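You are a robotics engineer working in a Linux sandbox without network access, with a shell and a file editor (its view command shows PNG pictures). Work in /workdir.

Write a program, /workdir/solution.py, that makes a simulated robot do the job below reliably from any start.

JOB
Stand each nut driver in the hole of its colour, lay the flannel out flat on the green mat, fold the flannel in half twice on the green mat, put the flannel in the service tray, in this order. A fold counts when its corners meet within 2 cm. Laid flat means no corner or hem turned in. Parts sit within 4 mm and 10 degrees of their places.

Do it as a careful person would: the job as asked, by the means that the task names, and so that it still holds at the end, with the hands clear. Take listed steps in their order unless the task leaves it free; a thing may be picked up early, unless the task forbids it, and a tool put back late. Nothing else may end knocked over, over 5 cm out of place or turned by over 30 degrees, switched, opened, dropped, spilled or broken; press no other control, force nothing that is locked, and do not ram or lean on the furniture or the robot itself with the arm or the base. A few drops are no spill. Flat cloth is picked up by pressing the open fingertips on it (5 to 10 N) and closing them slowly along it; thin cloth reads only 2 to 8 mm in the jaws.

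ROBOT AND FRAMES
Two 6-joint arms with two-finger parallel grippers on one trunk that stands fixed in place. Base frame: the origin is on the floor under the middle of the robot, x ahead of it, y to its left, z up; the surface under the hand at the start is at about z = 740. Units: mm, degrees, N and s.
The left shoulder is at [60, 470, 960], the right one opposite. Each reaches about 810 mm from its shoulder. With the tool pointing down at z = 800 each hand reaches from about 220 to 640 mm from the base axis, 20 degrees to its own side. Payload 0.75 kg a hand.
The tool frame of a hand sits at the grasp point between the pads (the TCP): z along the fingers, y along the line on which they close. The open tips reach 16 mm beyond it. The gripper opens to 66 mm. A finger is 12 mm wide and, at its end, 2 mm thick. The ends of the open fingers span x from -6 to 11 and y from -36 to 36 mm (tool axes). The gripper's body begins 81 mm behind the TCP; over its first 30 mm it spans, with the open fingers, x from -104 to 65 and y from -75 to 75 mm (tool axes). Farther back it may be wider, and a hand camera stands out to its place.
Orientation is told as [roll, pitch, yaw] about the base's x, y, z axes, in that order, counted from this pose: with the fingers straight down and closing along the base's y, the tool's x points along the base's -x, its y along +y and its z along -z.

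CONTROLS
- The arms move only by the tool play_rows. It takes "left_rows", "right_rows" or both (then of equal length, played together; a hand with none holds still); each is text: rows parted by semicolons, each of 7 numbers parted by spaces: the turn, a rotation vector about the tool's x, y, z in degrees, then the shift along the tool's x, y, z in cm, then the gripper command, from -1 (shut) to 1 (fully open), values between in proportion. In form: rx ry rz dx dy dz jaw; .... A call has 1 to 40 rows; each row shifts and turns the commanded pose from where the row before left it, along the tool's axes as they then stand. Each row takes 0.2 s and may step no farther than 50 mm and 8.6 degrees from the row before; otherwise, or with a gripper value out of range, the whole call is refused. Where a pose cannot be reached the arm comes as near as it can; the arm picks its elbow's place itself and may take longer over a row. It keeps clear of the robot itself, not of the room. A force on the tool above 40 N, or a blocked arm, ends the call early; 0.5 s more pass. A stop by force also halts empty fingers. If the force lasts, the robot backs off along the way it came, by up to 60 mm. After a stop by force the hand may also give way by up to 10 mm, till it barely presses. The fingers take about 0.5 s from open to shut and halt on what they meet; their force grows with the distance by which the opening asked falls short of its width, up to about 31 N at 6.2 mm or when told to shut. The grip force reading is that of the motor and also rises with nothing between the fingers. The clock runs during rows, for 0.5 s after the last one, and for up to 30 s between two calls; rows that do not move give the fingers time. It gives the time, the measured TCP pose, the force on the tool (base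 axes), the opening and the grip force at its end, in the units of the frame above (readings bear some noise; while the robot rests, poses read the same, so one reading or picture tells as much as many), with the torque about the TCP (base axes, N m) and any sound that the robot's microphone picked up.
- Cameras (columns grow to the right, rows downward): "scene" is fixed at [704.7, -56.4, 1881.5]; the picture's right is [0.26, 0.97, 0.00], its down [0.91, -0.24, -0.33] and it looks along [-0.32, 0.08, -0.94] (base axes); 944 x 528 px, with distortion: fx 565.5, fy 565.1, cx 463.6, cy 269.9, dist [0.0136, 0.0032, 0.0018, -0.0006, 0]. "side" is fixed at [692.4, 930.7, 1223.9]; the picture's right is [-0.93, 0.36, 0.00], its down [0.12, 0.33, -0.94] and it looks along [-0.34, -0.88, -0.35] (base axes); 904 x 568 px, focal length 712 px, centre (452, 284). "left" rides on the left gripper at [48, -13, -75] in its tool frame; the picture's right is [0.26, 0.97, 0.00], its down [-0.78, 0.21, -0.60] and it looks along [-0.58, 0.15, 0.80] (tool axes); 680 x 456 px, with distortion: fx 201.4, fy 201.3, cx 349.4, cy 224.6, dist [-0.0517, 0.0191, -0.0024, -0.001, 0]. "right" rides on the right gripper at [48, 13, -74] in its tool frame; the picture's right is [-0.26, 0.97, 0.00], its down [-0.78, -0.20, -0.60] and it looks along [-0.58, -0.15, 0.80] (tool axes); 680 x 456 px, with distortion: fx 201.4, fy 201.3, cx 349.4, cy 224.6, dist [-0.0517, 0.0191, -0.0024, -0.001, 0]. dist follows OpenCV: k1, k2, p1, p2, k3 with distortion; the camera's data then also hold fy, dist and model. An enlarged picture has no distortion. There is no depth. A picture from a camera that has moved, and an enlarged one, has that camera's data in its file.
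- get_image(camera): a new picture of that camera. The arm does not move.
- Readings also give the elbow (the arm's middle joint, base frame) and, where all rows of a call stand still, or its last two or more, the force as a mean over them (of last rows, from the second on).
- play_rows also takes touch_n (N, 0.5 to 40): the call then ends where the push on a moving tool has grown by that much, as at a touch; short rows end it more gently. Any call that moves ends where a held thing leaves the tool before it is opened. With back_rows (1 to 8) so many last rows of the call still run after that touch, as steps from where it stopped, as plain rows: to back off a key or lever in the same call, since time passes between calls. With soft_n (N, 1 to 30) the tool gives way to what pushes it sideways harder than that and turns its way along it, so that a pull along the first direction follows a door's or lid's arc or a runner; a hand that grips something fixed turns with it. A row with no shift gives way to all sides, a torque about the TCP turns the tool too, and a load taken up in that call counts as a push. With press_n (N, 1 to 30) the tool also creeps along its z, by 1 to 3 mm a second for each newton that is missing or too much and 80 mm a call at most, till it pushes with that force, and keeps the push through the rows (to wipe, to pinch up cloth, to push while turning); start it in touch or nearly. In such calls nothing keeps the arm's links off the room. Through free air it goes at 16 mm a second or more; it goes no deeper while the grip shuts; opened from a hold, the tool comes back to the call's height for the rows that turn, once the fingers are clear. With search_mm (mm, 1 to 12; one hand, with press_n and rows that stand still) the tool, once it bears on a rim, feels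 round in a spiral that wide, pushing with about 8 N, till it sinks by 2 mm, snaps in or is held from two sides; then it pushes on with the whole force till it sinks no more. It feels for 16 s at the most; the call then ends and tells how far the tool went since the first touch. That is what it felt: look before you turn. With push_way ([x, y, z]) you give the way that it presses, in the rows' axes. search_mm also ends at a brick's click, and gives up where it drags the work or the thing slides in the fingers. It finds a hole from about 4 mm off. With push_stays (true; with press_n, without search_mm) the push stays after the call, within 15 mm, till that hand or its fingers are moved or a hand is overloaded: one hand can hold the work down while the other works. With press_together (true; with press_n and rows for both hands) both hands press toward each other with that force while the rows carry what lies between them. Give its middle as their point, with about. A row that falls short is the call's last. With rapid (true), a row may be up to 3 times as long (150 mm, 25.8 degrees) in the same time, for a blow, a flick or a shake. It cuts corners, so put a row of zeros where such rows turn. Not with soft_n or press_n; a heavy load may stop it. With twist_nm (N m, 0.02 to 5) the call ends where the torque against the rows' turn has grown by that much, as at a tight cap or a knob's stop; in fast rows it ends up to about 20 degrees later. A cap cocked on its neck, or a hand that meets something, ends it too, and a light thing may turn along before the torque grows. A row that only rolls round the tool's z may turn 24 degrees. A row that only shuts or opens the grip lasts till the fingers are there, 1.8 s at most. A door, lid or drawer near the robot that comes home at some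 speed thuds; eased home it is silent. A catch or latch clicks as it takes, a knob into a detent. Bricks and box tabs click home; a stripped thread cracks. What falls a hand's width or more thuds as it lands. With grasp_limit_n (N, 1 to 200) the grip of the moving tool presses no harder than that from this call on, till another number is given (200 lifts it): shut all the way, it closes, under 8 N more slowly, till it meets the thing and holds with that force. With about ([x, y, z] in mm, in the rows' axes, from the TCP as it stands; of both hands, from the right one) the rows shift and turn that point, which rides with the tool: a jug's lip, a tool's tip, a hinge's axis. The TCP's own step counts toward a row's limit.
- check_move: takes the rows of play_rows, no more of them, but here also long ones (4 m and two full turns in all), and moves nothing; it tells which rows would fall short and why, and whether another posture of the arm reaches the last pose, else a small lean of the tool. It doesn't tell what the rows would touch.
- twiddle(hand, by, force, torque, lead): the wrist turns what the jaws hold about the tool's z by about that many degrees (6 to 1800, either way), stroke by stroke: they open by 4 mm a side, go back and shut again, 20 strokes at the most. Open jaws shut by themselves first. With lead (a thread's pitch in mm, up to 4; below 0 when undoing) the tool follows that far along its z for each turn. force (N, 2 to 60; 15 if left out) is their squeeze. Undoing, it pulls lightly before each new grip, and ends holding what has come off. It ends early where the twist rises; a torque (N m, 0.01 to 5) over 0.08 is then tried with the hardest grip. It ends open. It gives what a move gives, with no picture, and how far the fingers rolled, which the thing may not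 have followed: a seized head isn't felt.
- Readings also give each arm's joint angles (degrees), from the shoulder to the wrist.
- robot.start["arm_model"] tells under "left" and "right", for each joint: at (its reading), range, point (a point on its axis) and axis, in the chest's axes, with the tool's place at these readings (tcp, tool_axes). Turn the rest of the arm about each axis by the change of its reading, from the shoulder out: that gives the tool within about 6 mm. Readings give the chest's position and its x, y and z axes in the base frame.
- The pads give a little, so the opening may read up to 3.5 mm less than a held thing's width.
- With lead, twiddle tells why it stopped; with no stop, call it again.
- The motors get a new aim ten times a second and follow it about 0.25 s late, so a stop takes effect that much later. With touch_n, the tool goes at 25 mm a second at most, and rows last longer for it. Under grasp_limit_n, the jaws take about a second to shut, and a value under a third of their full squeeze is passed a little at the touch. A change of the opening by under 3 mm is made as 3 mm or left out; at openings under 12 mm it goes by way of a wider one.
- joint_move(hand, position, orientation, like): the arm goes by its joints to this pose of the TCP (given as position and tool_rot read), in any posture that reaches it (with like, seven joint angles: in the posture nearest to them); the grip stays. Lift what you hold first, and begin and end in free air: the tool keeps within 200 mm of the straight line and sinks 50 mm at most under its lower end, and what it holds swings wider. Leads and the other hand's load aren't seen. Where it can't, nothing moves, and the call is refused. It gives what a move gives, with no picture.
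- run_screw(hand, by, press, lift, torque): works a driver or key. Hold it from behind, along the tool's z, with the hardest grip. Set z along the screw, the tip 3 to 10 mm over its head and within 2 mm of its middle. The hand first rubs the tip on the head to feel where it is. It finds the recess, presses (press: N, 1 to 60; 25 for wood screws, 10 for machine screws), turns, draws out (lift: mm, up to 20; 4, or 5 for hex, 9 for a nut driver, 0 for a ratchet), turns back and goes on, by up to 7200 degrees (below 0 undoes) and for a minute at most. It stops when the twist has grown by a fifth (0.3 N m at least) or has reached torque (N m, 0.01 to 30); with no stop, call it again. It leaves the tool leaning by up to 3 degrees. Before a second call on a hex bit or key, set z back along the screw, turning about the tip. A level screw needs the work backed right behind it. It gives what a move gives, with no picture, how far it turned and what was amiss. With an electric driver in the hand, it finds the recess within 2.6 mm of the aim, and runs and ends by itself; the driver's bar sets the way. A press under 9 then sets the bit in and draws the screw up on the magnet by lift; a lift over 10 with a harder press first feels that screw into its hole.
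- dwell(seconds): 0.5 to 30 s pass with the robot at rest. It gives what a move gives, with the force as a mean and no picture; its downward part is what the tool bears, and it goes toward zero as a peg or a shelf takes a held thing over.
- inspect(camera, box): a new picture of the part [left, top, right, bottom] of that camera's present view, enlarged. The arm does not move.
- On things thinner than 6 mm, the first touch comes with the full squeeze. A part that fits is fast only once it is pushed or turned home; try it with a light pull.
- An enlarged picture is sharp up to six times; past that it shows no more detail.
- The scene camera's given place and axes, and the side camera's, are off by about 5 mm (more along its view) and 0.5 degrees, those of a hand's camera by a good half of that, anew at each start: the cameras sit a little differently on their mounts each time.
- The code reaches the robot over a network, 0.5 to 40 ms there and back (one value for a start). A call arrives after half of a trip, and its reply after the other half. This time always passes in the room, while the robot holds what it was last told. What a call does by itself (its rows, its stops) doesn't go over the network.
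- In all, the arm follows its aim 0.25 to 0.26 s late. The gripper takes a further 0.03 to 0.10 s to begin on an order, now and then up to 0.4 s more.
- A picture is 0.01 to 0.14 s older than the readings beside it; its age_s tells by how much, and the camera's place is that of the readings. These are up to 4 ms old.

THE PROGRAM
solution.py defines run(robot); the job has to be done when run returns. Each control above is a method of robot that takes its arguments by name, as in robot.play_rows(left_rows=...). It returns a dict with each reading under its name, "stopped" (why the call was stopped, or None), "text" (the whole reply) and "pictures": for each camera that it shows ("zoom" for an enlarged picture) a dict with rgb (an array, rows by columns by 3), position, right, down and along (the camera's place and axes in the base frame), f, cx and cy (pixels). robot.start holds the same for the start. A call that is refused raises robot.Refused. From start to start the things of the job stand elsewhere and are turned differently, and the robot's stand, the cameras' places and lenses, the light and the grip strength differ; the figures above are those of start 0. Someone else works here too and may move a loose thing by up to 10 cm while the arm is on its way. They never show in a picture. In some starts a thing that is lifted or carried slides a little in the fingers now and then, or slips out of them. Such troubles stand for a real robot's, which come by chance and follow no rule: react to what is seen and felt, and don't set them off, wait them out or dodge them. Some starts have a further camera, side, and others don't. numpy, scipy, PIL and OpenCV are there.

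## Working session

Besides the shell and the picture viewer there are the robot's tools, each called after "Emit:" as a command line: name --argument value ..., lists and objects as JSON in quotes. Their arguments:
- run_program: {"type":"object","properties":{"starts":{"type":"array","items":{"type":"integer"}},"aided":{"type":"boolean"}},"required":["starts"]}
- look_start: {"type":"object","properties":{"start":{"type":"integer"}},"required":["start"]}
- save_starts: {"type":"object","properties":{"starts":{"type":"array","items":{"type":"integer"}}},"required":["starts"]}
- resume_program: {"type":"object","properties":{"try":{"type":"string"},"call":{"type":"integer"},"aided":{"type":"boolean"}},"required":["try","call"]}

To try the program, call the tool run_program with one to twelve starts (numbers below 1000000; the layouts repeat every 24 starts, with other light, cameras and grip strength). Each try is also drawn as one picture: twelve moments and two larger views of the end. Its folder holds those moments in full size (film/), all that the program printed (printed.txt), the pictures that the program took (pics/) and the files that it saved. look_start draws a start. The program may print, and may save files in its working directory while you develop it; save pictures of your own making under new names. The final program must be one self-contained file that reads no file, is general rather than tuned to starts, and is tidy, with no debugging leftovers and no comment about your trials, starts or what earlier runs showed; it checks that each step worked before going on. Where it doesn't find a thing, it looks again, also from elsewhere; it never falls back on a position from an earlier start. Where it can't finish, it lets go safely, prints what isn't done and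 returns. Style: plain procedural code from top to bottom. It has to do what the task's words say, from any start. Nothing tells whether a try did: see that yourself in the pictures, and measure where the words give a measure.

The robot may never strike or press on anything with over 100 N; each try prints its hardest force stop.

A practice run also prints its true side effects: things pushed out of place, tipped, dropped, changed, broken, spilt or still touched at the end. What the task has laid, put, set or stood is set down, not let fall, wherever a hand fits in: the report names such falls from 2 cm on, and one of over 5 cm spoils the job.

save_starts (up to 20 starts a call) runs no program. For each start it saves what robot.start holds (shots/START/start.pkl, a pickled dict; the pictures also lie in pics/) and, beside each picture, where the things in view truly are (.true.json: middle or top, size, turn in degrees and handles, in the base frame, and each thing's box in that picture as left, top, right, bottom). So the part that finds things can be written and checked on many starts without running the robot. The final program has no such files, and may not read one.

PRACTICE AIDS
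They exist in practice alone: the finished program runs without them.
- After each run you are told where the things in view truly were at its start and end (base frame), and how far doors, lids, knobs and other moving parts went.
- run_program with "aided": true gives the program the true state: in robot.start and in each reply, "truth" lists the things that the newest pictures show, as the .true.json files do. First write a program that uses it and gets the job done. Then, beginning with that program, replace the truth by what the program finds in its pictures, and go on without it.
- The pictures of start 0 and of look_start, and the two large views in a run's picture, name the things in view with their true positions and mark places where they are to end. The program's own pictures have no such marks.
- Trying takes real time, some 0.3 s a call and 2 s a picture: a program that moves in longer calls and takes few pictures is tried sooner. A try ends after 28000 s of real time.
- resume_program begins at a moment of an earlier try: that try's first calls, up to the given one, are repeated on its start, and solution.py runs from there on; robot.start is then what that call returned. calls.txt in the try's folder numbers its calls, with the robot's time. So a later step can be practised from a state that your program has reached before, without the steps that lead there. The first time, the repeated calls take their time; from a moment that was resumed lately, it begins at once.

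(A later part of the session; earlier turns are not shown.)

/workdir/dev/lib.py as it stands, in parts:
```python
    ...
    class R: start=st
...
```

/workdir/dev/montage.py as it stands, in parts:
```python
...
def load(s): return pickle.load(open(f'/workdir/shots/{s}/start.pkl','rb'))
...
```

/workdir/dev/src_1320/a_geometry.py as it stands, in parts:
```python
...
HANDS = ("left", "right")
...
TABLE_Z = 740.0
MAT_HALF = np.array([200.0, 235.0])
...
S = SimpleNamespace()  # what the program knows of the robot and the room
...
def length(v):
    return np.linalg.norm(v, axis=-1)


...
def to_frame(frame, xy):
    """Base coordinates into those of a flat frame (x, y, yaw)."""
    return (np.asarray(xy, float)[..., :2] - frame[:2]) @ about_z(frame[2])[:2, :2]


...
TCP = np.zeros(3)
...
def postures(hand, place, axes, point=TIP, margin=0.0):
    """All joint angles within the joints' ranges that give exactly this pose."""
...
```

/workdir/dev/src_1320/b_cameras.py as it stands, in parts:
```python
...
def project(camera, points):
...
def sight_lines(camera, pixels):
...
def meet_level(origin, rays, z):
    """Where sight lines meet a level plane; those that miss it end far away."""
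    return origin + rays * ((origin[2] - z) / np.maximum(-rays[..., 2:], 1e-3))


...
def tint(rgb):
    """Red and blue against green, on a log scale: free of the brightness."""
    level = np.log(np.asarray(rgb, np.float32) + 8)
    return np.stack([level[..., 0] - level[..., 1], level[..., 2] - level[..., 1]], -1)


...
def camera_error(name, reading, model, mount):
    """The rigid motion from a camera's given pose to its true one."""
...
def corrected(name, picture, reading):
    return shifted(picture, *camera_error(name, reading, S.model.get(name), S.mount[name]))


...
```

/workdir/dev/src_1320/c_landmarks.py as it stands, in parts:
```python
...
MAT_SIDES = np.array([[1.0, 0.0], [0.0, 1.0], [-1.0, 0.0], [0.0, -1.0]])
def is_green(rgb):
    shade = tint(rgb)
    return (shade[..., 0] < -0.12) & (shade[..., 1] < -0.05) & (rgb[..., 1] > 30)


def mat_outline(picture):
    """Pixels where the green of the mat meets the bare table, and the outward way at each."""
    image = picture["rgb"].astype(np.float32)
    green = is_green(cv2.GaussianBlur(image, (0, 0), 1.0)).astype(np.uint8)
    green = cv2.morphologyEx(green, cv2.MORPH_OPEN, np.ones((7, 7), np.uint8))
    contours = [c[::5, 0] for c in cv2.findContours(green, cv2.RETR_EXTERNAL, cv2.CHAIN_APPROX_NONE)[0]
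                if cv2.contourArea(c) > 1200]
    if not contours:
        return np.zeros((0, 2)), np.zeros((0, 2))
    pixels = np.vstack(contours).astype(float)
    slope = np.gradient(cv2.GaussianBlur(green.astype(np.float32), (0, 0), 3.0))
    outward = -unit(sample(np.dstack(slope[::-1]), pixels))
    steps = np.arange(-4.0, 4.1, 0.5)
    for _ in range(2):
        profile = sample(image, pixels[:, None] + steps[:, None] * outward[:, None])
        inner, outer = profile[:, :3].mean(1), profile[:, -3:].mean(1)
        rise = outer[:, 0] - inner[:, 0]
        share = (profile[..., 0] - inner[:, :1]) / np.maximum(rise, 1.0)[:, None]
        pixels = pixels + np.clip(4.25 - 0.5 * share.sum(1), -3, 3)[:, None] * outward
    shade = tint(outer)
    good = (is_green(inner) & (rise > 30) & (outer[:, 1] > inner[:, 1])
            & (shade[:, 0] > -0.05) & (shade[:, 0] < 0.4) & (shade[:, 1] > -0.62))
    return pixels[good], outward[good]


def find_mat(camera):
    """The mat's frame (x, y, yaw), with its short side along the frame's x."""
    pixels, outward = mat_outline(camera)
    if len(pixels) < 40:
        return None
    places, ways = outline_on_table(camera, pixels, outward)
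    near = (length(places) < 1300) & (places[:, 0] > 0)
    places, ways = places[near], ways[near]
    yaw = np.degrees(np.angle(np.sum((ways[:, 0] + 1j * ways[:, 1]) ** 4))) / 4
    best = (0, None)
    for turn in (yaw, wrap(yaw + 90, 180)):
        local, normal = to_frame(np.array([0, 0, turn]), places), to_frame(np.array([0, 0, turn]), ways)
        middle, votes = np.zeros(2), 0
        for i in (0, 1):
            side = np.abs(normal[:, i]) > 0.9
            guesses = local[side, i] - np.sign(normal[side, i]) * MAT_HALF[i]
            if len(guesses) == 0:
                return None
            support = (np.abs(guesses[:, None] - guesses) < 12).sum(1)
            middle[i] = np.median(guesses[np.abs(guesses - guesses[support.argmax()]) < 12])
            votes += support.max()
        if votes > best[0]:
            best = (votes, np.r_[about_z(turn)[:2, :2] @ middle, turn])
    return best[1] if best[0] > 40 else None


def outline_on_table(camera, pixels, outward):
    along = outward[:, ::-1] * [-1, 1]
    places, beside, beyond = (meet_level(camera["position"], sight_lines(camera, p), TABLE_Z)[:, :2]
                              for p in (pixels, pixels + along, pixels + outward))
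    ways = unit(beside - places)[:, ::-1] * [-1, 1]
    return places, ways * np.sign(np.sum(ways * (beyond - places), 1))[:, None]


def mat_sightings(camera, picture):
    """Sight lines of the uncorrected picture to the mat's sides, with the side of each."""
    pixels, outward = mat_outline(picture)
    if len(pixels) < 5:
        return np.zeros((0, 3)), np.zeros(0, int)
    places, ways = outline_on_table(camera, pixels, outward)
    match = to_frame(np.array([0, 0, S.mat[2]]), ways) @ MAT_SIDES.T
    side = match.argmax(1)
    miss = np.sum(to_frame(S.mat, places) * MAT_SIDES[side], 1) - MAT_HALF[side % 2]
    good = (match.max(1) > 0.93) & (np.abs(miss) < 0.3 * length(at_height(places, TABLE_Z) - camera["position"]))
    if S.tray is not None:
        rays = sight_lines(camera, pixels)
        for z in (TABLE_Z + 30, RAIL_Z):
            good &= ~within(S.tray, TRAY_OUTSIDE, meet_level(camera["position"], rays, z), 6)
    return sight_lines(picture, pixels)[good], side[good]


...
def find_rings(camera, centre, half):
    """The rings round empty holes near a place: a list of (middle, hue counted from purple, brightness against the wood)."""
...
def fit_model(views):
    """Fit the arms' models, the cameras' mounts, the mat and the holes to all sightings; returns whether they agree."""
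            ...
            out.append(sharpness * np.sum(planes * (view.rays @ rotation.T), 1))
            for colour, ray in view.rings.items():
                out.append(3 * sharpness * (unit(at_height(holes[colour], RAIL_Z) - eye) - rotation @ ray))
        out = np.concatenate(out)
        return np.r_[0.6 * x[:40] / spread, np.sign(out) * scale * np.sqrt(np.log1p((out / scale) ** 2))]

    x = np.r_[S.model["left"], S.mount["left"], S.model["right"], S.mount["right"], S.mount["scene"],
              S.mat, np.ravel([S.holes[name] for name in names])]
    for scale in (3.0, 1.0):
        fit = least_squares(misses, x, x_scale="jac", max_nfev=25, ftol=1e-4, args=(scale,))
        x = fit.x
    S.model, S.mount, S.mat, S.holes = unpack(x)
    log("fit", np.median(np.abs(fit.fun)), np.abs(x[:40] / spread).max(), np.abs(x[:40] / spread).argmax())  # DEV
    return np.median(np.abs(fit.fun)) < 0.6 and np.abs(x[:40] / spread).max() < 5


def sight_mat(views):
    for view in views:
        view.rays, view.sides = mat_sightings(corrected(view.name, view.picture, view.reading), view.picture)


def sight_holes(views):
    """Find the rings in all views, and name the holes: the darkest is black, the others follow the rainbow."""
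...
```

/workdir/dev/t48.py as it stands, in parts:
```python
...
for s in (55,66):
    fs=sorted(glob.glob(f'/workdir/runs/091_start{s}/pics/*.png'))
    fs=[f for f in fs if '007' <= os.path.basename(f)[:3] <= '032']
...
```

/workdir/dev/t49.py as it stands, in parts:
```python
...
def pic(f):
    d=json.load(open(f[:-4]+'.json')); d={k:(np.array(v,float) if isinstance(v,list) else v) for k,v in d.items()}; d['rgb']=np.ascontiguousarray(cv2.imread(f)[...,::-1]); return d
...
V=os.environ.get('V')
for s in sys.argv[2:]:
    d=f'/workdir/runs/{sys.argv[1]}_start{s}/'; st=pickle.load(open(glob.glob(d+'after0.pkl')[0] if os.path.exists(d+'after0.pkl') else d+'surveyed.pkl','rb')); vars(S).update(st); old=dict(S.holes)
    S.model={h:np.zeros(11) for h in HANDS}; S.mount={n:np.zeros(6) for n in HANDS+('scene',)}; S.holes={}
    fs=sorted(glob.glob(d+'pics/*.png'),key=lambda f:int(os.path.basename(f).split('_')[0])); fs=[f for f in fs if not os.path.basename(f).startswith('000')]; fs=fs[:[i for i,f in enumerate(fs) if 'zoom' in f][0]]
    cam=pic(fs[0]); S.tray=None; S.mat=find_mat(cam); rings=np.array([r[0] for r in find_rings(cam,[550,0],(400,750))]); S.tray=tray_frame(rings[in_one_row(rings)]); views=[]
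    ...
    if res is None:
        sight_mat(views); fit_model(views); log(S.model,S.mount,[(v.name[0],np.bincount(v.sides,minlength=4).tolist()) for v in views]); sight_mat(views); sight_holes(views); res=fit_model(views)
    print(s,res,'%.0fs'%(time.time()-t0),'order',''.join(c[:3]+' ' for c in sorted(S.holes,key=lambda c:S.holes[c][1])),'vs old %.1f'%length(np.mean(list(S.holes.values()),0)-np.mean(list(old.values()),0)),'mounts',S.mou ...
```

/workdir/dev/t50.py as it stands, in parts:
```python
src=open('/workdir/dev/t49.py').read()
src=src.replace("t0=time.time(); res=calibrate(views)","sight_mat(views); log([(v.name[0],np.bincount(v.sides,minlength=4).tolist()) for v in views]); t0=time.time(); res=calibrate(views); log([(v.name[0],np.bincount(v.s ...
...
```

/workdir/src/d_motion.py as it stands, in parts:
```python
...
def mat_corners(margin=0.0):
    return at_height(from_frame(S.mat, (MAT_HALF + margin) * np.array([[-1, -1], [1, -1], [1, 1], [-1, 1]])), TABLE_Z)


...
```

```bash
cd /workdir; ls runs | grep "^091" | tr '\n' ' '; cat > dev/t51.py <<'EOF'
exec(open('/workdir/dev/t49.py').read().split("for s in sys.argv")[0])
def outline2(picture):
    import inspect
    return None
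src=open('/workdir/src/c_landmarks.py').read(); a=src.index('def mat_outline'); b=src.index('def find_mat')
exec(src[a:b].replace('def mat_outline','def outline2').replace('return pixels[good], outward[good]','g=is_green(inner)&(rise>30)&(outer[:,1]>inner[:,1])&(shade[:,0]>-0.05)&(shade[:,0]<0.4); return pixels[g], np.c_[tint(outer),tint(inner)][g]'))
for s in sys.argv[2:]:
    d=f'/workdir/runs/{sys.argv[1]}_start{s}/'; st=pickle.load(open(d+'after0.pkl','rb')); vars(S).update(st)
    fs=sorted(glob.glob(d+'pics/*.png'),key=lambda f:int(os.path.basename(f).split('_')[0])); fs=[f for f in fs if not os.path.basename(f).startswith('000')]; fs=fs[:[i for i,f in enumerate(fs) if 'zoom' in f][0]][1:20]
    R_={}
    for f in fs:
        n=f[:-4].split('_')[-1]; p=pic(f); q=None
        if n!='scene':
            L=S.lens[n]; R=np.array([p['right'],p['down'],p['along']]).T@np.array([L['right'],L['down'],L['along']]); u,_,vt=np.linalg.svd(R); R=u@vt; pos=p['position']-R@L['position']
            q=max(postures(n,pos,R,TCP,-20),key=lambda q:q[4])
        cam=corrected(n,p,q); px,sh=outline2(p)
        if len(px)==0: continue
        pl=to_frame(S.mat,meet_level(cam['position'],sight_lines(cam,px),TABLE_Z)); e=(np.abs(pl)-MAT_HALF).max(1)
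        R_.setdefault(n,[]).append(np.c_[e,sh])
    out=[]
    for n,r in R_.items():
        r=np.vstack(r); t=r[np.abs(r[:,0])<(8 if s!='66' else 25)]; f=r[r[:,0]<-30]
        pc=lambda v,qs: np.round(100*np.percentile(v,qs)).astype(int).tolist() if len(v) else None
        out.append('%s T%s F%s d T%s F%s'%(n[0],pc(t[:,2],[3,50]),pc(f[:,2],[50,97]),pc(t[:,2]-t[:,4],[3,50]),pc(f[:,2]-f[:,4],[50,97])))
    print(s,' | '.join(out))
EOF
python3 dev/t51.py 091 $(ls runs | grep "^091" | sed 's/091_start//')
```

```text
091_start48 091_start49 091_start50 091_start51 091_start52 091_start53 091_start54 091_start55 091_start58 091_start62 091_start66 091_start68 48 s T[-30, -27] FNone d T[-1, 2] FNone | l T[-35, -27] F[-64, -30] d T[-5, 4] F[-31, 3] | r T[-28, -25] F[-63, -34] d T[1, 4] F[-36, -3]
49 s T[-26, -24] FNone d T[0, 3] FNone | l T[-32, -25] F[-62, -23] d T[-5, 5] F[-29, 9] | r T[-24, -20] F[-41, -15] d T[1, 5] F[-17, 9]
50 s T[-28, -26] FNone d T[-1, 2] FNone | l T[-37, -28] F[-59, -20] d T[-5, 6] F[-24, 15] | r T[-36, -32] F[-73, -32] d T[-1, 4] F[-37, 4]
51 s T[-23, -21] FNone d T[1, 3] FNone | l T[-22, -18] F[-48, -18] d T[0, 3] F[-26, 7] | r T[-23, -18] F[-36, -4] d T[1, 6] F[-12, 22]
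52 s T[-33, -30] FNone d T[0, 3] FNone | l T[-33, -29] F[-61, -34] d T[0, 4] F[-26, 0] | r T[-36, -32] F[-58, -23] d T[0, 4] F[-23, 12]
53 s T[-28, -25] FNone d T[1, 3] FNone | l T[-28, -19] F[-61, -24] d T[-6, 4] F[-36, 0] | r T[-29, -26] F[-60, -21] d T[1, 4] F[-30, 10]
54 s T[-31, -29] FNone d T[0, 2] FNone | l T[-32, -26] F[-64, -27] d T[-3, 4] F[-33, 6] | r T[-27, -24] F[-58, -17] d T[1, 4] F[-29, 10]
55 s T[-27, -25] F[-77, -54] d T[0, 2] F[-50, -26] | l T[-30, -20] F[-34, -5] d T[-5, 6] F[-6, 27] | r T[-28, -20] F[-38, -3] d T[2, 10] F[-9, 25]
58 s T[-25, -22] F[-74, -39] d T[0, 3] F[-50, -15] | l T[-31, -17] F[-54, -2] d T[-10, 7] F[-27, 21] | r T[-25, -21] F[-54, -18] d T[-2, 4] F[-31, 9]
62 s T[-32, -28] FNone d T[-2, 2] FNone | l T[-29, -26] F[-66, -30] d T[-1, 4] F[-38, 0] | r T[-32, -28] F[-66, -20] d T[-1, 3] F[-35, 9]
66 s T[-25, -22] FNone d T[-1, 3] FNone | l T[-34, -23] F[-47, -21] d T[-8, 4] F[-18, 4] | r T[-24, -21] F[-55, -24] d T[1, 4] F[-32, 1]
68 s T[-27, -24] FNone d T[0, 4] FNone | l T[-35, -27] F[-54, -29] d T[-4, 4] F[-22, 3] | r T[-25, -22] F[-57, -24] d T[-1, 4] F[-32, 0]
```

```bash
cd /workdir; cat > /tmp/sub.py <<'EOF'
def sub(path, old, new, n=1):
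    path = "/workdir/src/" + path + ".py" if "/" not in path else path
    s = open(path).read()
    assert s.count(old) >= 1, (path, old)
    assert n is None or s.count(old) == n, (path, old, s.count(old))
    open(path, "w").write(s.replace(old, new))
def cut(path, a, b, new):
    path = "/workdir/src/" + path + ".py"
    s = open(path).read(); i = s.index(a); j = s.index(b, i) if b else len(s)
    open(path, "w").write(s[:i] + new + s[j:])
EOF
cp /tmp/sub.py dev/sub.py; python3 - <<'EOF'
exec(open('/workdir/dev/sub.py').read())
c="c_landmarks"
sub(c,"(shade[:, 1] > -0.62))","(shade[:, 1] > tint(inner)[:, 1] - 0.08))")
sub(c,"def mat_sightings(camera, picture):","def mat_sightings(camera, picture, tolerance):")
sub(c,"(np.abs(miss) < 0.3 * length(","(np.abs(miss) < tolerance * length(")
sub(c,"    return sight_lines(picture, pixels)[good], side[good]","    good &= np.bincount(side[good], minlength=4)[side] >= 8\n    return sight_lines(picture, pixels)[good], side[good]")
sub(c,"def sight_mat(views):","def sight_mat(views, tolerance):")
sub(c,"view.reading), view.picture)\n\n\ndef sight_holes","view.reading), view.picture, tolerance)\n\n\ndef sight_holes")
sub(c,"""    sight_mat(views)
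    fit_model(views)
    for _ in range(2):
        sight_mat(views)
""","""    sight_mat(views, 0.3)
    fit_model(views)
    for tolerance in (0.15, 0.08):
        sight_mat(views, tolerance)
""")
EOF
(V=1 python3 dev/t49.py 091 48 49 50 51 52 53 | grep -v "^shades\|^ \[" > /tmp/a.txt &  V=1 python3 dev/t49.py 091 54 55 58 62 66 68 | grep -v "^shades\|^ \[" > /tmp/b.txt; wait); cat /tmp/a.txt /tmp/b.txt | awk '/^fit/{printf "%.2f/%.1f ",$2,$3;next}{print}' | cut -c1-200
```

```text
0.07/1.6 0.07/1.6 0.07/1.6 48 True 9s order bla blu gre yel ora red  vs old 0.3 mounts [-1.   2.4 -0.5] [-0.4 -0.1 -3.1] rings 40
0.10/1.8 0.12/1.7 0.11/1.7 49 True 18s order bla blu gre yel ora red  vs old 1.0 mounts [0.8 0.9 2.3] [ 1.9 -0.3  5.2] rings 44
0.07/1.2 0.08/1.4 0.08/1.4 50 True 12s order bla blu gre yel ora red  vs old 0.1 mounts [-0.1  1.6  4.3] [-1.8  1.8 -2.1] rings 68
0.07/2.0 0.08/1.9 0.08/1.9 51 True 14s order bla blu gre yel ora red  vs old 0.3 mounts [-0.4  3.9  4.6] [-0.6 -4.1  3.7] rings 35
0.07/1.4 0.09/1.6 0.09/1.6 52 True 12s order bla blu gre yel ora red  vs old 0.4 mounts [ 0.5 -0.2  1.2] [ 3.2  0.1 -3.4] rings 37
0.05/1.3 0.05/1.7 0.05/1.7 53 True 9s order bla blu gre yel ora red  vs old 0.3 mounts [ 5.   1.2 -1.5] [ 0.  -0.   0.5] rings 41
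0.06/1.8 0.07/1.7 0.07/1.7 54 True 11s order bla blu gre yel ora red  vs old 0.1 mounts [1.4 0.2 2.5] [-2.  -0.   5.1] rings 55
0.06/1.0 0.07/1.3 0.07/1.3 55 True 13s order bla blu gre yel ora red  vs old 0.3 mounts [-2.5 -0.7  3.8] [-0.2  1.4  2.7] rings 32
0.09/1.9 0.12/2.6 0.12/2.7 58 True 13s order bla blu gre yel ora red  vs old 0.4 mounts [ 4.7  0.9 -8. ] [-1.1  5.3  4.9] rings 59
0.09/1.7 0.10/1.5 0.10/1.5 62 True 9s order bla blu gre yel ora red  vs old 0.5 mounts [ 3.3 -0.   3.5] [ 3.4  2.2 -3.8] rings 40
0.09/11.6 0.11/8.1 0.11/11.4 66 False 32s order bla blu gre yel red ora  vs old 49.2 mounts [ -5.1 -17.1  -4.9] [ 1.7 -0.8 -1.7] rings 40
0.06/1.3 0.07/1.2 0.07/1.1 68 True 8s order bla blu gre yel ora red  vs old 0.1 mounts [ 2.7 -3.4  0.9] [-0.5  1.6 -0.7] rings 61
```

```bash
cd /workdir; cat > dev/t52.py <<'EOF'
src=open('/workdir/dev/t49.py').read(); exec(src.split("    t0=time.time()")[0])
print('mat0',S.mat,'tray',S.tray, 'old mat', st['mat'], 'old model', st['model'], st['mount'])
def resid(v):
    cam=corrected(v.name,v.picture,v.reading); R,t=camera_error(v.name,v.reading,S.model.get(v.name),S.mount[v.name])
    pl=to_frame(S.mat,meet_level(cam['position'],v.rays@R.T,TABLE_Z)); o=[]
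    for k in range(4):
        m=v.sides==k
        if m.any(): e=pl[m]@MAT_SIDES[k]-MAT_HALF[k%2]; o.append('s%d n%d %.0f[%.0f,%.0f]'%(k,m.sum(),np.median(e),e.min(),e.max()))
    return v.name[0]+' '+' | '.join(o)
sight_mat(views,0.3)
a=[resid(v) for v in views]; fit_model(views)
for x,v in zip(a,views): print(x,'  =>  ',resid(v))
print(S.mat,S.model,S.mount)
EOF
python3 dev/t52.py 091 66; grep -a "^fit\|^survey" runs/091_start66/log.txt | cut -c1-300
```

```text
mat0 [ 490.1 -273.9    0.4] tray [581.7 137.4   0.3] old mat [ 482.3 -268.1    0.7] old model {'left': array([  1.2,   4.3,  -3.8,  -4.6,  -6.6,   0.6,   4.3, -24.7, -17.8,   1.2,  -0.9]), 'right': array([-0.6, -0.3, -0.5,  4.1,  1.6,  1.1, -1.2,  0.6, -0.3,  0.2,  0.6])} {'left': array([ 16. , -64. , -46.8,  -0.2,   1.8,  -0. ]), 'right': array([ 1.9, -0.8, -1.7, -0.3, -0.2,  0. ]), 'scene': array([-5.6,  2.6, -1.2,  0.2,  0.1,  0.3])}
s s0 n31 0[-0,1] | s2 n29 0[-0,1] | s3 n25 -0[-0,1]   =>   s s0 n31 0[-1,1] | s2 n29 -0[-0,1] | s3 n25 -0[-0,0]
l    =>   l 
l s0 n27 -45[-71,-33] | s2 n28 5[-1,18]   =>   l s0 n27 -0[-5,1] | s2 n28 -3[-13,1]
l s2 n19 1[-3,5]   =>   l s2 n19 1[-0,2]
l s0 n34 -52[-59,-43]   =>   l s0 n34 2[1,3]
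l s0 n10 -94[-107,-82]   =>   l s0 n10 -2[-11,6]
l    =>   l 
l s0 n39 -64[-71,-53]   =>   l s0 n39 -1[-2,1]
l    =>   l 
l    =>   l 
r s0 n20 -14[-35,4] | s2 n33 -4[-9,3] | s3 n50 11[-2,18]   =>   r s0 n20 1[-0,1] | s2 n33 -0[-0,0] | s3 n50 -0[-0,0]
r s0 n42 11[-1,37] | s2 n11 -17[-17,-17] | s3 n61 32[26,34]   =>   r s0 n42 0[-1,0] | s2 n11 0[-0,0] | s3 n61 -0[-0,0]
r s0 n33 -1[-10,52] | s1 n11 -7[-10,-5] | s2 n46 -15[-22,-12] | s3 n23 23[22,25]   =>   r s0 n33 0[-1,1] | s1 n11 1[0,1] | s2 n46 0[-0,0] | s3 n23 0[-0,1]
r s0 n42 16[4,21] | s1 n14 -24[-42,-13] | s2 n21 -31[-32,-30]   =>   r s0 n42 -0[-0,0] | s1 n14 -1[-2,-0] | s2 n21 -0[-1,0]
r s0 n29 43[18,69] | s2 n58 -19[-32,-6] | s3 n19 21[21,22]   =>   r s0 n29 -1[-2,-0] | s2 n58 0[-0,1] | s3 n19 0[0,1]
r s0 n39 30[17,38] | s1 n15 6[-26,11] | s2 n39 -21[-23,-17]   =>   r s0 n39 0[-0,0] | s1 n15 0[-0,1] | s2 n39 0[-1,0]
r s0 n29 79[44,90] | s1 n17 -4[-7,3] | s3 n9 67[64,71]   =>   r s0 n29 -0[-1,0] | s1 n17 0[-1,0] | s3 n9 -0[-1,0]
r s0 n20 69[55,86] | s2 n41 -25[-34,-20] | s3 n30 42[35,57]   =>   r s0 n20 1[-0,1] | s2 n41 -0[-0,-0] | s3 n30 -0[-3,0]
[ 491.3 -275.7   -0.2] {'left': array([ -3. ,   0.8,   2.1,   3. , -11.8,  -5.9,  -4.9,   0. ,  -1.6,   1.4,  -0.6]), 'right': array([-1.4, -0.4, -0.4,  4. ,  1.6,  1.1,  4.9, -0.4, -0.2,  0.1,  0.6])} {'left': array([  7.3, -34.9,  -3.5,  -0.3,   1. ,   0.2]), 'right': array([ 1.8, -0.7, -1.8, -0.3, -0.2,  0. ]), 'scene': array([ 0. ,  0.9, -1.8, -0.2, -0. , -0.5])}
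survey miss 0.12 [ 482.3 -268.1    0.7] {'black': array([573.3,  13.2]), 'blue': array([579.1, -40.7]), 'green': array([572.6,  65.5]), 'yellow': array([572. , 117.4]), 'orange': array([571. , 221.7]), 'red': array([571.4, 170. ])} {'left': array([  1.2,   4.3,  -3.8,  -4.6,  -6.6,   0.6,   4.3, -24
```

```bash
cd /workdir; cat > dev/t53.py <<'EOF'
src=open('/workdir/dev/t49.py').read(); exec(src.split("    t0=time.time()")[0])
sight_mat(views,0.3); ims=[]
for v in views:
    if v.name!='left': continue
    im=v.picture['rgb'].copy(); px=project(v.picture,v.picture['position']+v.rays*100) if len(v.rays) else []
    c=mat_corners(); e=np.vstack([np.linspace(c[i],c[(i+1)%4],60) for i in range(4)])
    for p in project(v.picture,e): cv2.circle(im,tuple(int(x) for x in np.clip(p,-99,999)),1,(255,255,255),-1)
    for p,k in zip(px,v.sides): cv2.circle(im,tuple(int(x) for x in p),2,[(255,0,0),(255,0,255),(0,0,255),(0,255,255)][k],-1)
    ims.append(im); print(v.reading.round(), len(px))
ims=ims[:6]
cv2.imwrite('/workdir/dev/v.jpg',cv2.resize(np.vstack([np.hstack(ims[i:i+3]) for i in (0,3)]),None,fx=.8,fy=.8)[...,::-1])
EOF
python3 dev/t53.py 091 66; head -24 runs/091_start66/log.txt | cut -c1-170
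```

```text
[-58.   7. 110.   0.  63. -37.] 0
[-54.  22.  80. -18.  69.  62.] 55
[-49.  18.  96.   1.  66.  64.] 19
[-50.  40.  59.  13.  75. -62.] 34
[-38.  -9. 113.  -0.  76.  19.] 10
[-37.  20.  84.  -0.  75. -75.] 0
[-46.  54.  25.   5.  99. -70.] 39
[-39.  36.  66.   8.  66. -32.] 0
[-33.  25.  77.  -0.  73.   2.] 0
[   1    0.8] n0 {'joints': 1} | l [ 278.6   59.8 1086.9] e[ 0.2 -0.4 -4.2] q[-61  28  41   0 113 -61] F[ 1 -1  4] w66.0 g0 
[   1    1.6] n0 {'joints': 1} | r [ 296.4 -186.4 1123.2] e[ 0.1 -0.3 -2.1] q[ 50   6  67   0 108  49] F[0 2 3] w66.0 g0 
[   3    5.3] n16  | l [247.1 469.1 986.7] e[-2.9 -0.9 -3.3] q[  0 -31 130   0  82   0] F[ 5 -2  2] w66.0 g0 
[   5    8.0] n11  | r [ 246.8 -468.   987. ] e[-3.2  2.  -3. ] q[  0 -31 130   0  82   0] F[4 1 1] w66.0 g0 
   pic c001_scene
[  12   12.2] n13  | l [248.  169.5 895.6] e[-2.   1.  -4.4] q[-58   7 111   0  63 -37] F[-4  6  0] w66.0 g0 
[  15   16.0] n16  | l [306.3  38.5 954.2] e[-3.7  1.5 -5.8] q[-53  21  80 -18  69  62] F[-6  7 -2] w66.0 g0 
[  18   17.8] n6  | l [337.8 162.5 882.3] e[-3.3  4.6 -7.7] q[-49  18  97   0  66  65] F[ 5 -7 -1] w66.0 g0 
[  18   18.6] n1  | l [341.  158.6 885.8] e[-0.   0.7 -4.2] q[-49  18  97   0  66  65] F[ 0 -1 -4] w66.0 g0 
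[  22   23.1] n20  | l [449.5  69.4 895.2] e[ 0.5  2.2 -4.8] q[-50  40  59  13  75 -62] F[-7 10  0] w66.0 g0 
[  24   26.1] n12  | l [293.8 285.9 978.3] e[-2.6  0.6 -1.7] q[-38  -9 113   0  77  19] F[ 5 -5  1] w66.0 g0 
[  28   29.9] n16  | l [414.4 193.  928.3] e[-0.2  0.1 -1.7] q[-37  20  84   0  75 -75] F[-6  4 -1] w66.0 g0 
[  30   32.3] n9  | l [473.   66.  929.8] e[ 0.9 -0.8 -0.2] q[-46  54  25   5  99 -70] F[ 2 -3  3] w66.0 g0 
[  31   34.5] n8  | l [507.1 142.5 884.5] e[ -4.6   5.5 -15.5] q[-39  36  67   8  65 -32] F[ 0 -1 -4] w66.0 g0 
[  32   35.2] n1  | l [512.1 138.8 897. ] e[ 0.5  1.8 -3. ] q[-39  36  66   8  66 -32] F[ 0 -1 -4] w66.0 g0 
[  34   37.0] n6  | l [471.9 206.2 927.7] e[ 0.7 -0.5 -2.3] q[-32  25  77   0  73   2] F[ 9 -7  0] w66.0 g0 
[  36   40.1] n13  | l [249.9 469.1 994.6] e[-0.1 -0.9  4.6] q[  0 -32 129   0  82  -1] F[5 0 2] w66.0 g0 
[  37   42.7] n10  | r [ 383.4 -409.8  895.9] e[-1.1  0.  -4.1] q[ 11   2 117   1  61 -45] F[-6 -2 -1] w66.0 g0 
[  41   46.5] n16  | r [ 537.8 -329.   954.8] e[-1.6 -1.1 -5.2] q[ 23  22  79 -18  70  62] F[-5 -3  0] w66.0 g0 
[  45   48.2] n6  | r [ 423.1 -270.3  881.9] e[-6.  -0.8 -8.1] q[28 18 97  0 66 65] F[ 5  3 -2] w66.0 g0 
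[  46   49.0] n1  | r [ 426.5 -267.8  885.9] e[-2.6  1.8 -4.1] q[28 18 97  0 66 65] F[-1  1 -4] w66.0 g0 
[  49   53.6] n20  | r [ 541.2 -187.   894.8] e[-1.3 -1.3 -5.2] q[ 26  40  60  13  74 -62] F[-12  -5  -2] w66.0 g0 
[  51   56.5] n12  | r [ 293.9 -284.1  978.6] e[-0.8 -0.9 -1.4] q[ 38  -9 112   0  77  20] F[5 3 1] w66.0 g0 
[  54   60.3] n16  | r [ 413.3 -191.2  929.4] e[ 1.1 -1.3 -0.6] q[ 39  21  84   0  76 -75] F[-6 -6 -2] w66.0 g0 
```

View /workdir/dev/v.jpg

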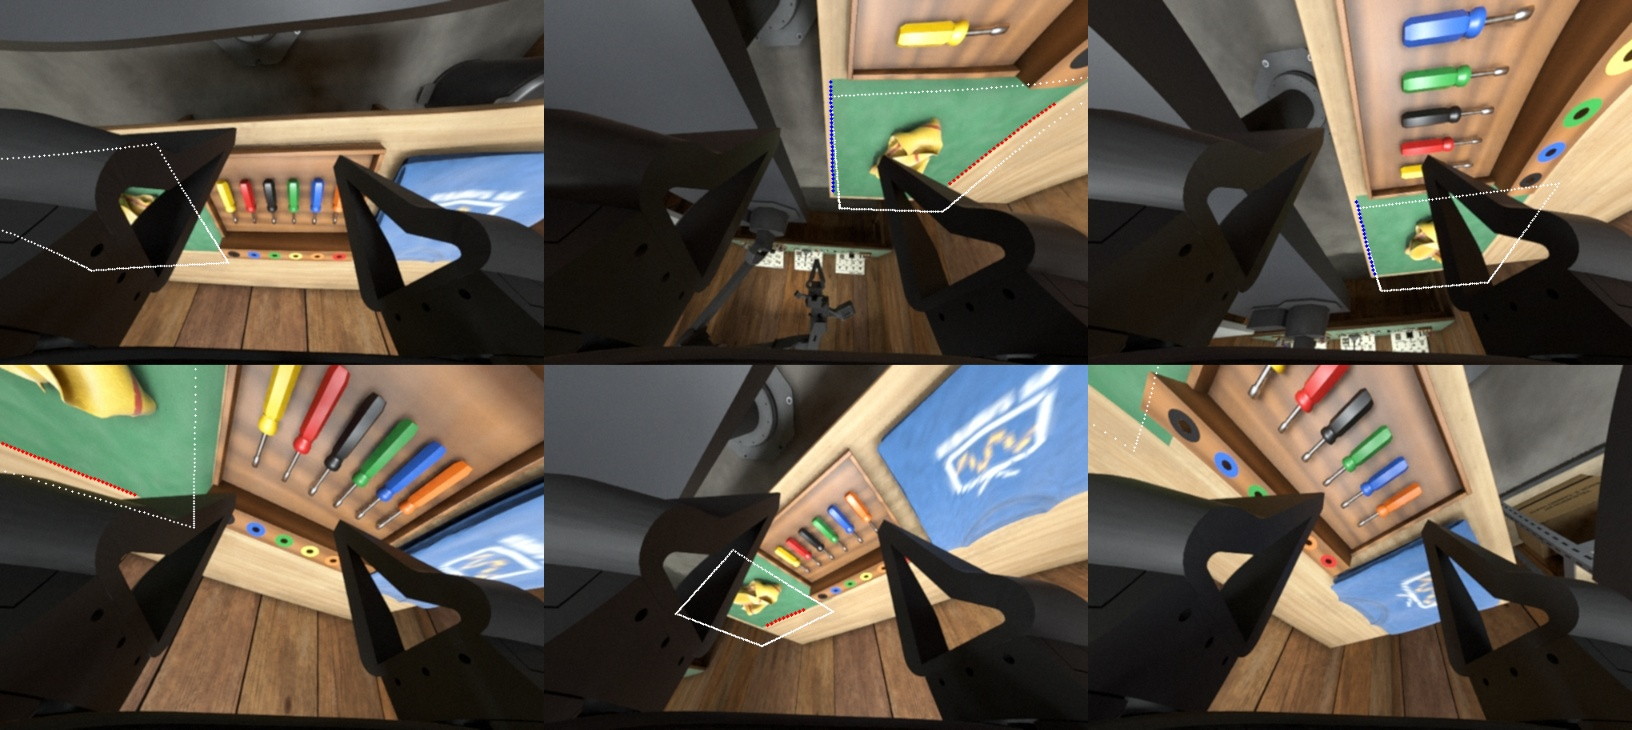

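```bash
cd /workdir; python3 - <<'EOF'
exec(open('/workdir/dev/sub.py').read())
c="c_landmarks"
sub(c,"for scale in (3.0, 1.0):","for scale in (30.0, 4.0, 1.0):")
sub(c,'x_scale="jac", max_nfev=25','x_scale=np.r_[spread, 5.0, 5.0, 0.5, [3.0] * (len(x) - 43)], max_nfev=25')
EOF
python3 dev/t52.py 091 66 | grep -v "^r \|^l  "; V=1 python3 dev/t49.py 091 66 58 | cut -c1-200
```

```text
mat0 [ 490.1 -273.9    0.4] tray [581.7 137.4   0.3] old mat [ 482.3 -268.1    0.7] old model {'left': array([  1.2,   4.3,  -3.8,  -4.6,  -6.6,   0.6,   4.3, -24.7, -17.8,   1.2,  -0.9]), 'right': array([-0.6, -0.3, -0.5,  4.1,  1.6,  1.1, -1.2,  0.6, -0.3,  0.2,  0.6])} {'left': array([ 16. , -64. , -46.8,  -0.2,   1.8,  -0. ]), 'right': array([ 1.9, -0.8, -1.7, -0.3, -0.2,  0. ]), 'scene': array([-5.6,  2.6, -1.2,  0.2,  0.1,  0.3])}
s s0 n31 0[-0,1] | s2 n29 0[-0,1] | s3 n25 -0[-0,1]   =>   s s0 n31 0[-1,1] | s2 n29 -0[-0,1] | s3 n25 -0[-0,0]
l s0 n27 -45[-71,-33] | s2 n28 5[-1,18]   =>   l s0 n27 -0[-5,1] | s2 n28 -3[-13,1]
l s2 n19 1[-3,5]   =>   l s2 n19 1[-0,2]
l s0 n34 -52[-59,-43]   =>   l s0 n34 2[1,3]
l s0 n10 -94[-107,-82]   =>   l s0 n10 -2[-11,6]
l s0 n39 -64[-71,-53]   =>   l s0 n39 -1[-2,1]
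[ 491.3 -275.7   -0.2] {'left': array([ -3. ,   0.8,   2.1,   2.9, -11.8,  -5.9,  -4.9,   0. ,  -1.6,   1.4,  -0.6]), 'right': array([-1.4, -0.4, -0.4,  4. ,  1.6,  1.1,  4.9, -0.4, -0.2,  0.1,  0.6])} {'left': array([  7.3, -34.9,  -3.5,  -0.3,   1. ,   0.2]), 'right': array([ 1.8, -0.7, -1.8, -0.3, -0.2,  0. ]), 'scene': array([ 0. ,  0.9, -1.8, -0.2, -0. , -0.5])}
fit 0.0922631914776337 11.633903780836492 12
shades [[360.  231.8 171.3 104.1  65.4  66. ]
 [ 81.5 108.6 111.6 127.8 127.3 113.8]] scatter 22.614461685113238
fit 0.11439224476814575 8.093377926340505 2
shades [[360.  278.9 144.8 104.   64.4  66. ]
 [ 81.7 115.5 119.7 129.1 126.5 113.9]] scatter 22.901262081900267
fit 0.11479478733671486 11.381218925683847 2
66 False 17s order bla blu gre yel red ora  vs old 49.2 mounts [ -5.1 -17.1  -4.9] [ 1.7 -0.8 -1.7] rings 40
fit 0.09352691167670349 1.8882735670992725 29
shades [[360.  276.1 188.  119.1  99.4  62.1]
 [ 37.3 113.2 105.5 110.8 111.4 108.3]] scatter 8.213909345314388
fit 0.11556034634307095 2.6406143507110387 13
shades [[360.  276.1 188.1 119.3  99.4  61.9]
 [ 36.9 113.1 105.4 111.  111.3 108.3]] scatter 2.7772860289250136
fit 0.11545686859967498 2.6681744350635133 13
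58 True 10s order bla blu gre yel ora red  vs old 0.3 mounts [ 4.7  0.9 -8. ] [-1.   5.3  4.9] rings 59
```

```bash
cd /workdir; python3 - <<'EOF'
import json,glob,collections
seen=collections.OrderedDict()
for d in sorted(glob.glob('runs/0[789]*_start*'))+glob.glob('shots/*'):
    s=d.split('start')[-1].split('/')[-1]
    if s in seen: continue
    o=[]
    for n in ('left','right','scene'):
        f=sorted(glob.glob(d+'/pics/*_%s.json'%n))
        if f:
            j=json.load(open(f[0])); o.append('%s f%.0f %s %s'%(n[0],j['f'],j.get('model'),[round(v,2) for v in j.get('dist',[])][:2]))
    if o: seen[s]=o
for s,o in seen.items(): print(s,*o)
EOF
cat $(ls runs/091_start66/pics/*_left.json | head -2)
```

```text
5 s f617 radial [0.01, 0.0]
1 s f488 radial [0.01, 0.0]
11 l f201 radial [-0.05, 0.02] r f201 radial [-0.05, 0.02] s f713 radial [0.01, 0.0]
12 l f201 radial [-0.05, 0.02] r f201 radial [-0.05, 0.02] s f713 radial [0.01, 0.0]
13 l f201 radial [-0.05, 0.02] r f201 radial [-0.05, 0.02] s f626 radial [0.01, 0.0]
29 l f201 radial [-0.05, 0.02] r f201 radial [-0.05, 0.02] s f458 radial [0.01, 0.0]
31 l f201 radial [-0.05, 0.02] r f201 radial [-0.05, 0.02] s f640 radial [0.01, 0.0]
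38 l f201 radial [-0.05, 0.02] r f201 radial [-0.05, 0.02] s f530 radial [0.01, 0.0]
4 l f201 radial [-0.05, 0.02] r f201 radial [-0.05, 0.02] s f565 radial [0.01, 0.0]
42 l f201 radial [-0.05, 0.02] r f201 radial [-0.05, 0.02] s f544 radial [0.01, 0.0]
44 l f201 radial [-0.05, 0.02] r f201 radial [-0.05, 0.02] s f713 radial [0.01, 0.0]
8 l f201 radial [-0.05, 0.02] r f201 radial [-0.05, 0.02] s f468 radial [0.01, 0.0]
48 l f201 radial [-0.05, 0.02] r f201 radial [-0.05, 0.02] s f543 radial [0.01, 0.0]
49 l f201 radial [-0.05, 0.02] r f201 radial [-0.05, 0.02] s f512 radial [0.01, 0.0]
50 l f201 radial [-0.05, 0.02] r f201 radial [-0.05, 0.02] s f713 radial [0.01, 0.0]
51 l f201 radial [-0.05, 0.02] r f201 radial [-0.05, 0.02] s f511 radial [0.01, 0.0]
52 l f201 radial [-0.05, 0.02] r f201 radial [-0.05, 0.02] s f484 radial [0.01, 0.0]
53 l f201 radial [-0.05, 0.02] r f201 radial [-0.05, 0.02] s f634 radial [0.01, 0.0]
54 l f201 radial [-0.05, 0.02] r f201 radial [-0.05, 0.02] s f713 radial [0.01, 0.0]
55 l f201 radial [-0.05, 0.02] r f201 radial [-0.05, 0.02] s f713 radial [0.01, 0.0]
58 l f201 radial [-0.05, 0.02] r f201 radial [-0.05, 0.02] s f713 radial [0.01, 0.0]
62 l f201 radial [-0.05, 0.02] r f201 radial [-0.05, 0.02] s f713 radial [0.01, 0.0]
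66 l f201 radial [-0.05, 0.02] r f201 radial [-0.05, 0.02] s f504 radial [0.01, 0.0]
68 l f201 radial [-0.05, 0.02] r f201 radial [-0.05, 0.02] s f666 radial [0.01, 0.0]
3 l f201 radial [-0.05, 0.02] r f201 radial [-0.05, 0.02] s f545 radial [0.01, 0.0]
23 l f201 radial [-0.05, 0.02] r f201 radial [-0.05, 0.02] s f480 radial [0.01, 0.0]
17 l f201 radial [-0.05, 0.02] r f201 radial [-0.05, 0.02] s f641 radial [0.01, 0.0]
21 l f201 radial [-0.05, 0.02] r f201 radial [-0.05, 0.02] s f713 radial [0.01, 0.0]
9 l f201 radial [-0.05, 0.02] r f201 radial [-0.05, 0.02] s f623 radial [0.01, 0.0]
2 l f201 radial [-0.05, 0.02] r f201 radial [-0.05, 0.02] s f454 radial [0.01, 0.0]
6 l f201 radial [-0.05, 0.02] r f201 radial [-0.05, 0.02] s f633 radial [0.01, 0.0]
14 l f201 radial [-0.05, 0.02] r f201 radial [-0.05, 0.02] s f683 radial [0.01, 0.0]
19 l f201 radial [-0.05, 0.02] r f201 radial [-0.05, 0.02] s f624 radial [0.01, 0.0]
7 l f201 radial [-0.05, 0.02] r f201 radial [-0.05, 0.02] s f607 radial [0.01, 0.0]
0 l f201 radial [-0.05, 0.02] r f201 radial [-0.05, 0.02] s f566 radial [0.01, 0.0]
22 l f201 radial [-0.05, 0.02] r f201 radial [-0.05, 0.02] s f459 radial [0.01, 0.0]
20 l f201 radial [-0.05, 0.02] r f201 radial [-0.05, 0.02] s f598 radial [0.01, 0.0]
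10 l f201 radial [-0.05, 0.02] r f201 radial [-0.05, 0.02] s f713 radial [0.01, 0.0]
18 l f201 radial [-0.05, 0.02] r f201 radial [-0.05, 0.02] s f713 radial [0.01, 0.0]
15 l f201 radial [-0.05, 0.02] r f201 radial [-0.05, 0.02] s f625 radial [0.01, 0.0]
16 l f201 radial [-0.05, 0.02] r f201 radial [-0.05, 0.02] s f713 radial [0.01, 0.0]
{"position": [236.0, 45.6, 1182.6], "right": [-0.2525, 0.9673, 0.0217], "down": [0.7819, 0.1908, 0.5934], "along": [0.5699, 0.1668, -0.8046], "f": 201.4, "cx": 349.4, "cy": 224.6, "fy": 201.3, "dist": [-0.0517, 0.0191, -0.0024, -0.001, 0], "model": "radial", "age_s": 0.049}{"position": [203.7, 171.1, 987.4], "right": [0.1045, 0.9944, 0.0129], "down": [0.8012, -0.0918, 0.5914], "along": [0.5892, -0.0515, -0.8063], "f": 201.4, "cx": 349.4, "cy": 224.6, "fy": 201.3, "dist": [-0.0517, 0.0191, -0.0024, -0.001, 0], "model": "radial", "age_s": 0.027}
```

```bash
cd /workdir; cat > dev/t54.py <<'EOF'
src=open('/workdir/dev/t52.py').read(); exec(src.split("a=[resid")[0])
L=[i for i,v in enumerate(views) if v.name=='left' and len(v.rays)]; m0=S.mat.copy()
for drop in L:
    S.model={h:np.zeros(11) for h in HANDS}; S.mount={n:np.zeros(6) for n in HANDS+('scene',)}; S.mat=m0.copy()
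    fit_model([v for i,v in enumerate(views) if i!=drop]); print('drop',drop,S.model['left'],S.mount['left'],'\n    ',[resid(views[i]) for i in L])
for v in views:
    if v.name=='left':
        print(v.reading.round(), v.picture['age_s'], [(np.round(r[0]).astype(int).tolist(),int(r[1])) for r in find_rings(v.picture,S.tray,250)])
print('right', [[(np.round(r[0]).astype(int).tolist(),int(r[1])) for r in find_rings(corrected(v.name,v.picture,v.reading),S.tray,250)] for v in views if v.name=='scene'])
EOF
python3 dev/t54.py 091 66 | tail -n +2 | cut -c1-330
```

```text
drop 2 [  1.3   1.4   2.9   1.6 -12.3  -0.2  -7.7   0.2  -1.3   0.3   0.7] [ -3.5 -20.9  -4.6   0.7  -0.2   0.2] 
     ['l s0 n27 10[6,17] | s2 n28 -22[-34,-16]', 'l s2 n19 0[-1,0]', 'l s0 n34 1[-0,1]', 'l s0 n10 -1[-2,0]', 'l s0 n39 -0[-1,1]']
drop 3 [ -2.7   1.4   2.6   3.3 -14.5  -2.6  -7.    0.1  -4.3   0.4   0.7] [ -1.4 -26.1  -3.3   1.2   0.4   0.2] 
     ['l s0 n27 -0[-1,1] | s2 n28 -0[-1,0]', 'l s2 n19 21[13,34]', 'l s0 n34 1[0,2]', 'l s0 n10 -2[-8,4]', 'l s0 n39 -1[-3,2]']
drop 4 [ 0.1 -0.7  0.7  0.1 -4.9 -1.6 -3.6  0.  -1.4 -0.7  0.4] [-4.5 -9.9  0.7  0.8 -0.2  0.1] 
     ['l s0 n27 0[-2,1] | s2 n28 0[-0,0]', 'l s2 n19 -0[-3,0]', 'l s0 n34 32[28,34]', 'l s0 n10 1[-1,2]', 'l s0 n39 -0[-0,1]']
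drop 5 [-2.3 -0.2  1.8  3.2 -9.  -4.7 -4.1  0.  -2.8  0.9 -0.4] [  8.8 -34.4  -2.9   0.1   1.6   0.2] 
     ['l s0 n27 -3[-17,4] | s2 n28 -1[-6,1]', 'l s2 n19 1[-1,3]', 'l s0 n34 2[0,5]', 'l s0 n10 -38[-51,-28]', 'l s0 n39 -1[-3,1]']
drop 7 [-0.2 -0.1  0.4 -1.3 -4.8 -1.2 -4.3  0.   1.8 -0.2  0.1] [-2.5 -3.4 -1.5  0.  -0.3  0. ] 
     ['l s0 n27 0[-1,1] | s2 n28 0[-0,0]', 'l s2 n19 -0[-2,0]', 'l s0 n34 0[-1,0]', 'l s0 n10 0[-1,1]', 'l s0 n39 -29[-31,-25]']
[-58.   7. 110.   0.  63. -37.] 0.027 [([560, 173], 113), ([544, 79], 287), ([539, 34], 86), ([553, 125], 162), ([569, 222], 90), ([580, 274], 66)]
[-54.  22.  80. -18.  69.  62.] 0.029 []
[-49.  18.  96.   1.  66.  64.] 0.042 []
[-50.  40.  59.  13.  75. -62.] 0.042 [([572, 75], 280), ([582, 179], 119), ([577, 126], 182), ([586, 235], 90)]
[-38.  -9. 113.  -0.  76.  19.] 0.046 [([548, 188], 116), ([538, 98], 288), ([544, 142], 160), ([436, -72], 100), ([431, -131], 99), ([389, 174], 85), ([391, -80], 102)]
[-37.  20.  84.  -0.  75. -75.] 0.039 [([570, 271], 63)]
[-46.  54.  25.   5.  99. -70.] 0.045 [([565, 179], 119), ([557, 78], 280), ([561, 127], 182), ([569, 232], 89), ([573, 288], 64)]
[-39.  36.  66.   8.  66. -32.] 0.023 [([575, 176], 119), ([571, 127], 184), ([582, 281], 62), ([579, 228], 89), ([568, 79], 280)]
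[-33.  25.  77.  -0.  73.   2.] 0.031 [([567, 179], 118), ([560, 84], 281), ([571, 228], 88), ([564, 131], 180), ([575, 278], 62)]
right [[([589, 157], 119), ([588, 54], 282), ([589, 209], 86), ([588, 105], 184), ([589, 261], 62), ([588, 2], 143)]]
```

```bash
cd /workdir; sed -i 's/^ims=ims\[:6\]/ims=[ims[3],ims[6]]/; s/^cv2.imwrite.*/cv2.imwrite("\/workdir\/dev\/v.jpg",np.hstack(ims)[...,::-1])/' dev/t53.py; python3 dev/t53.py 091 66 >/dev/null
```

```text
(no output)
```

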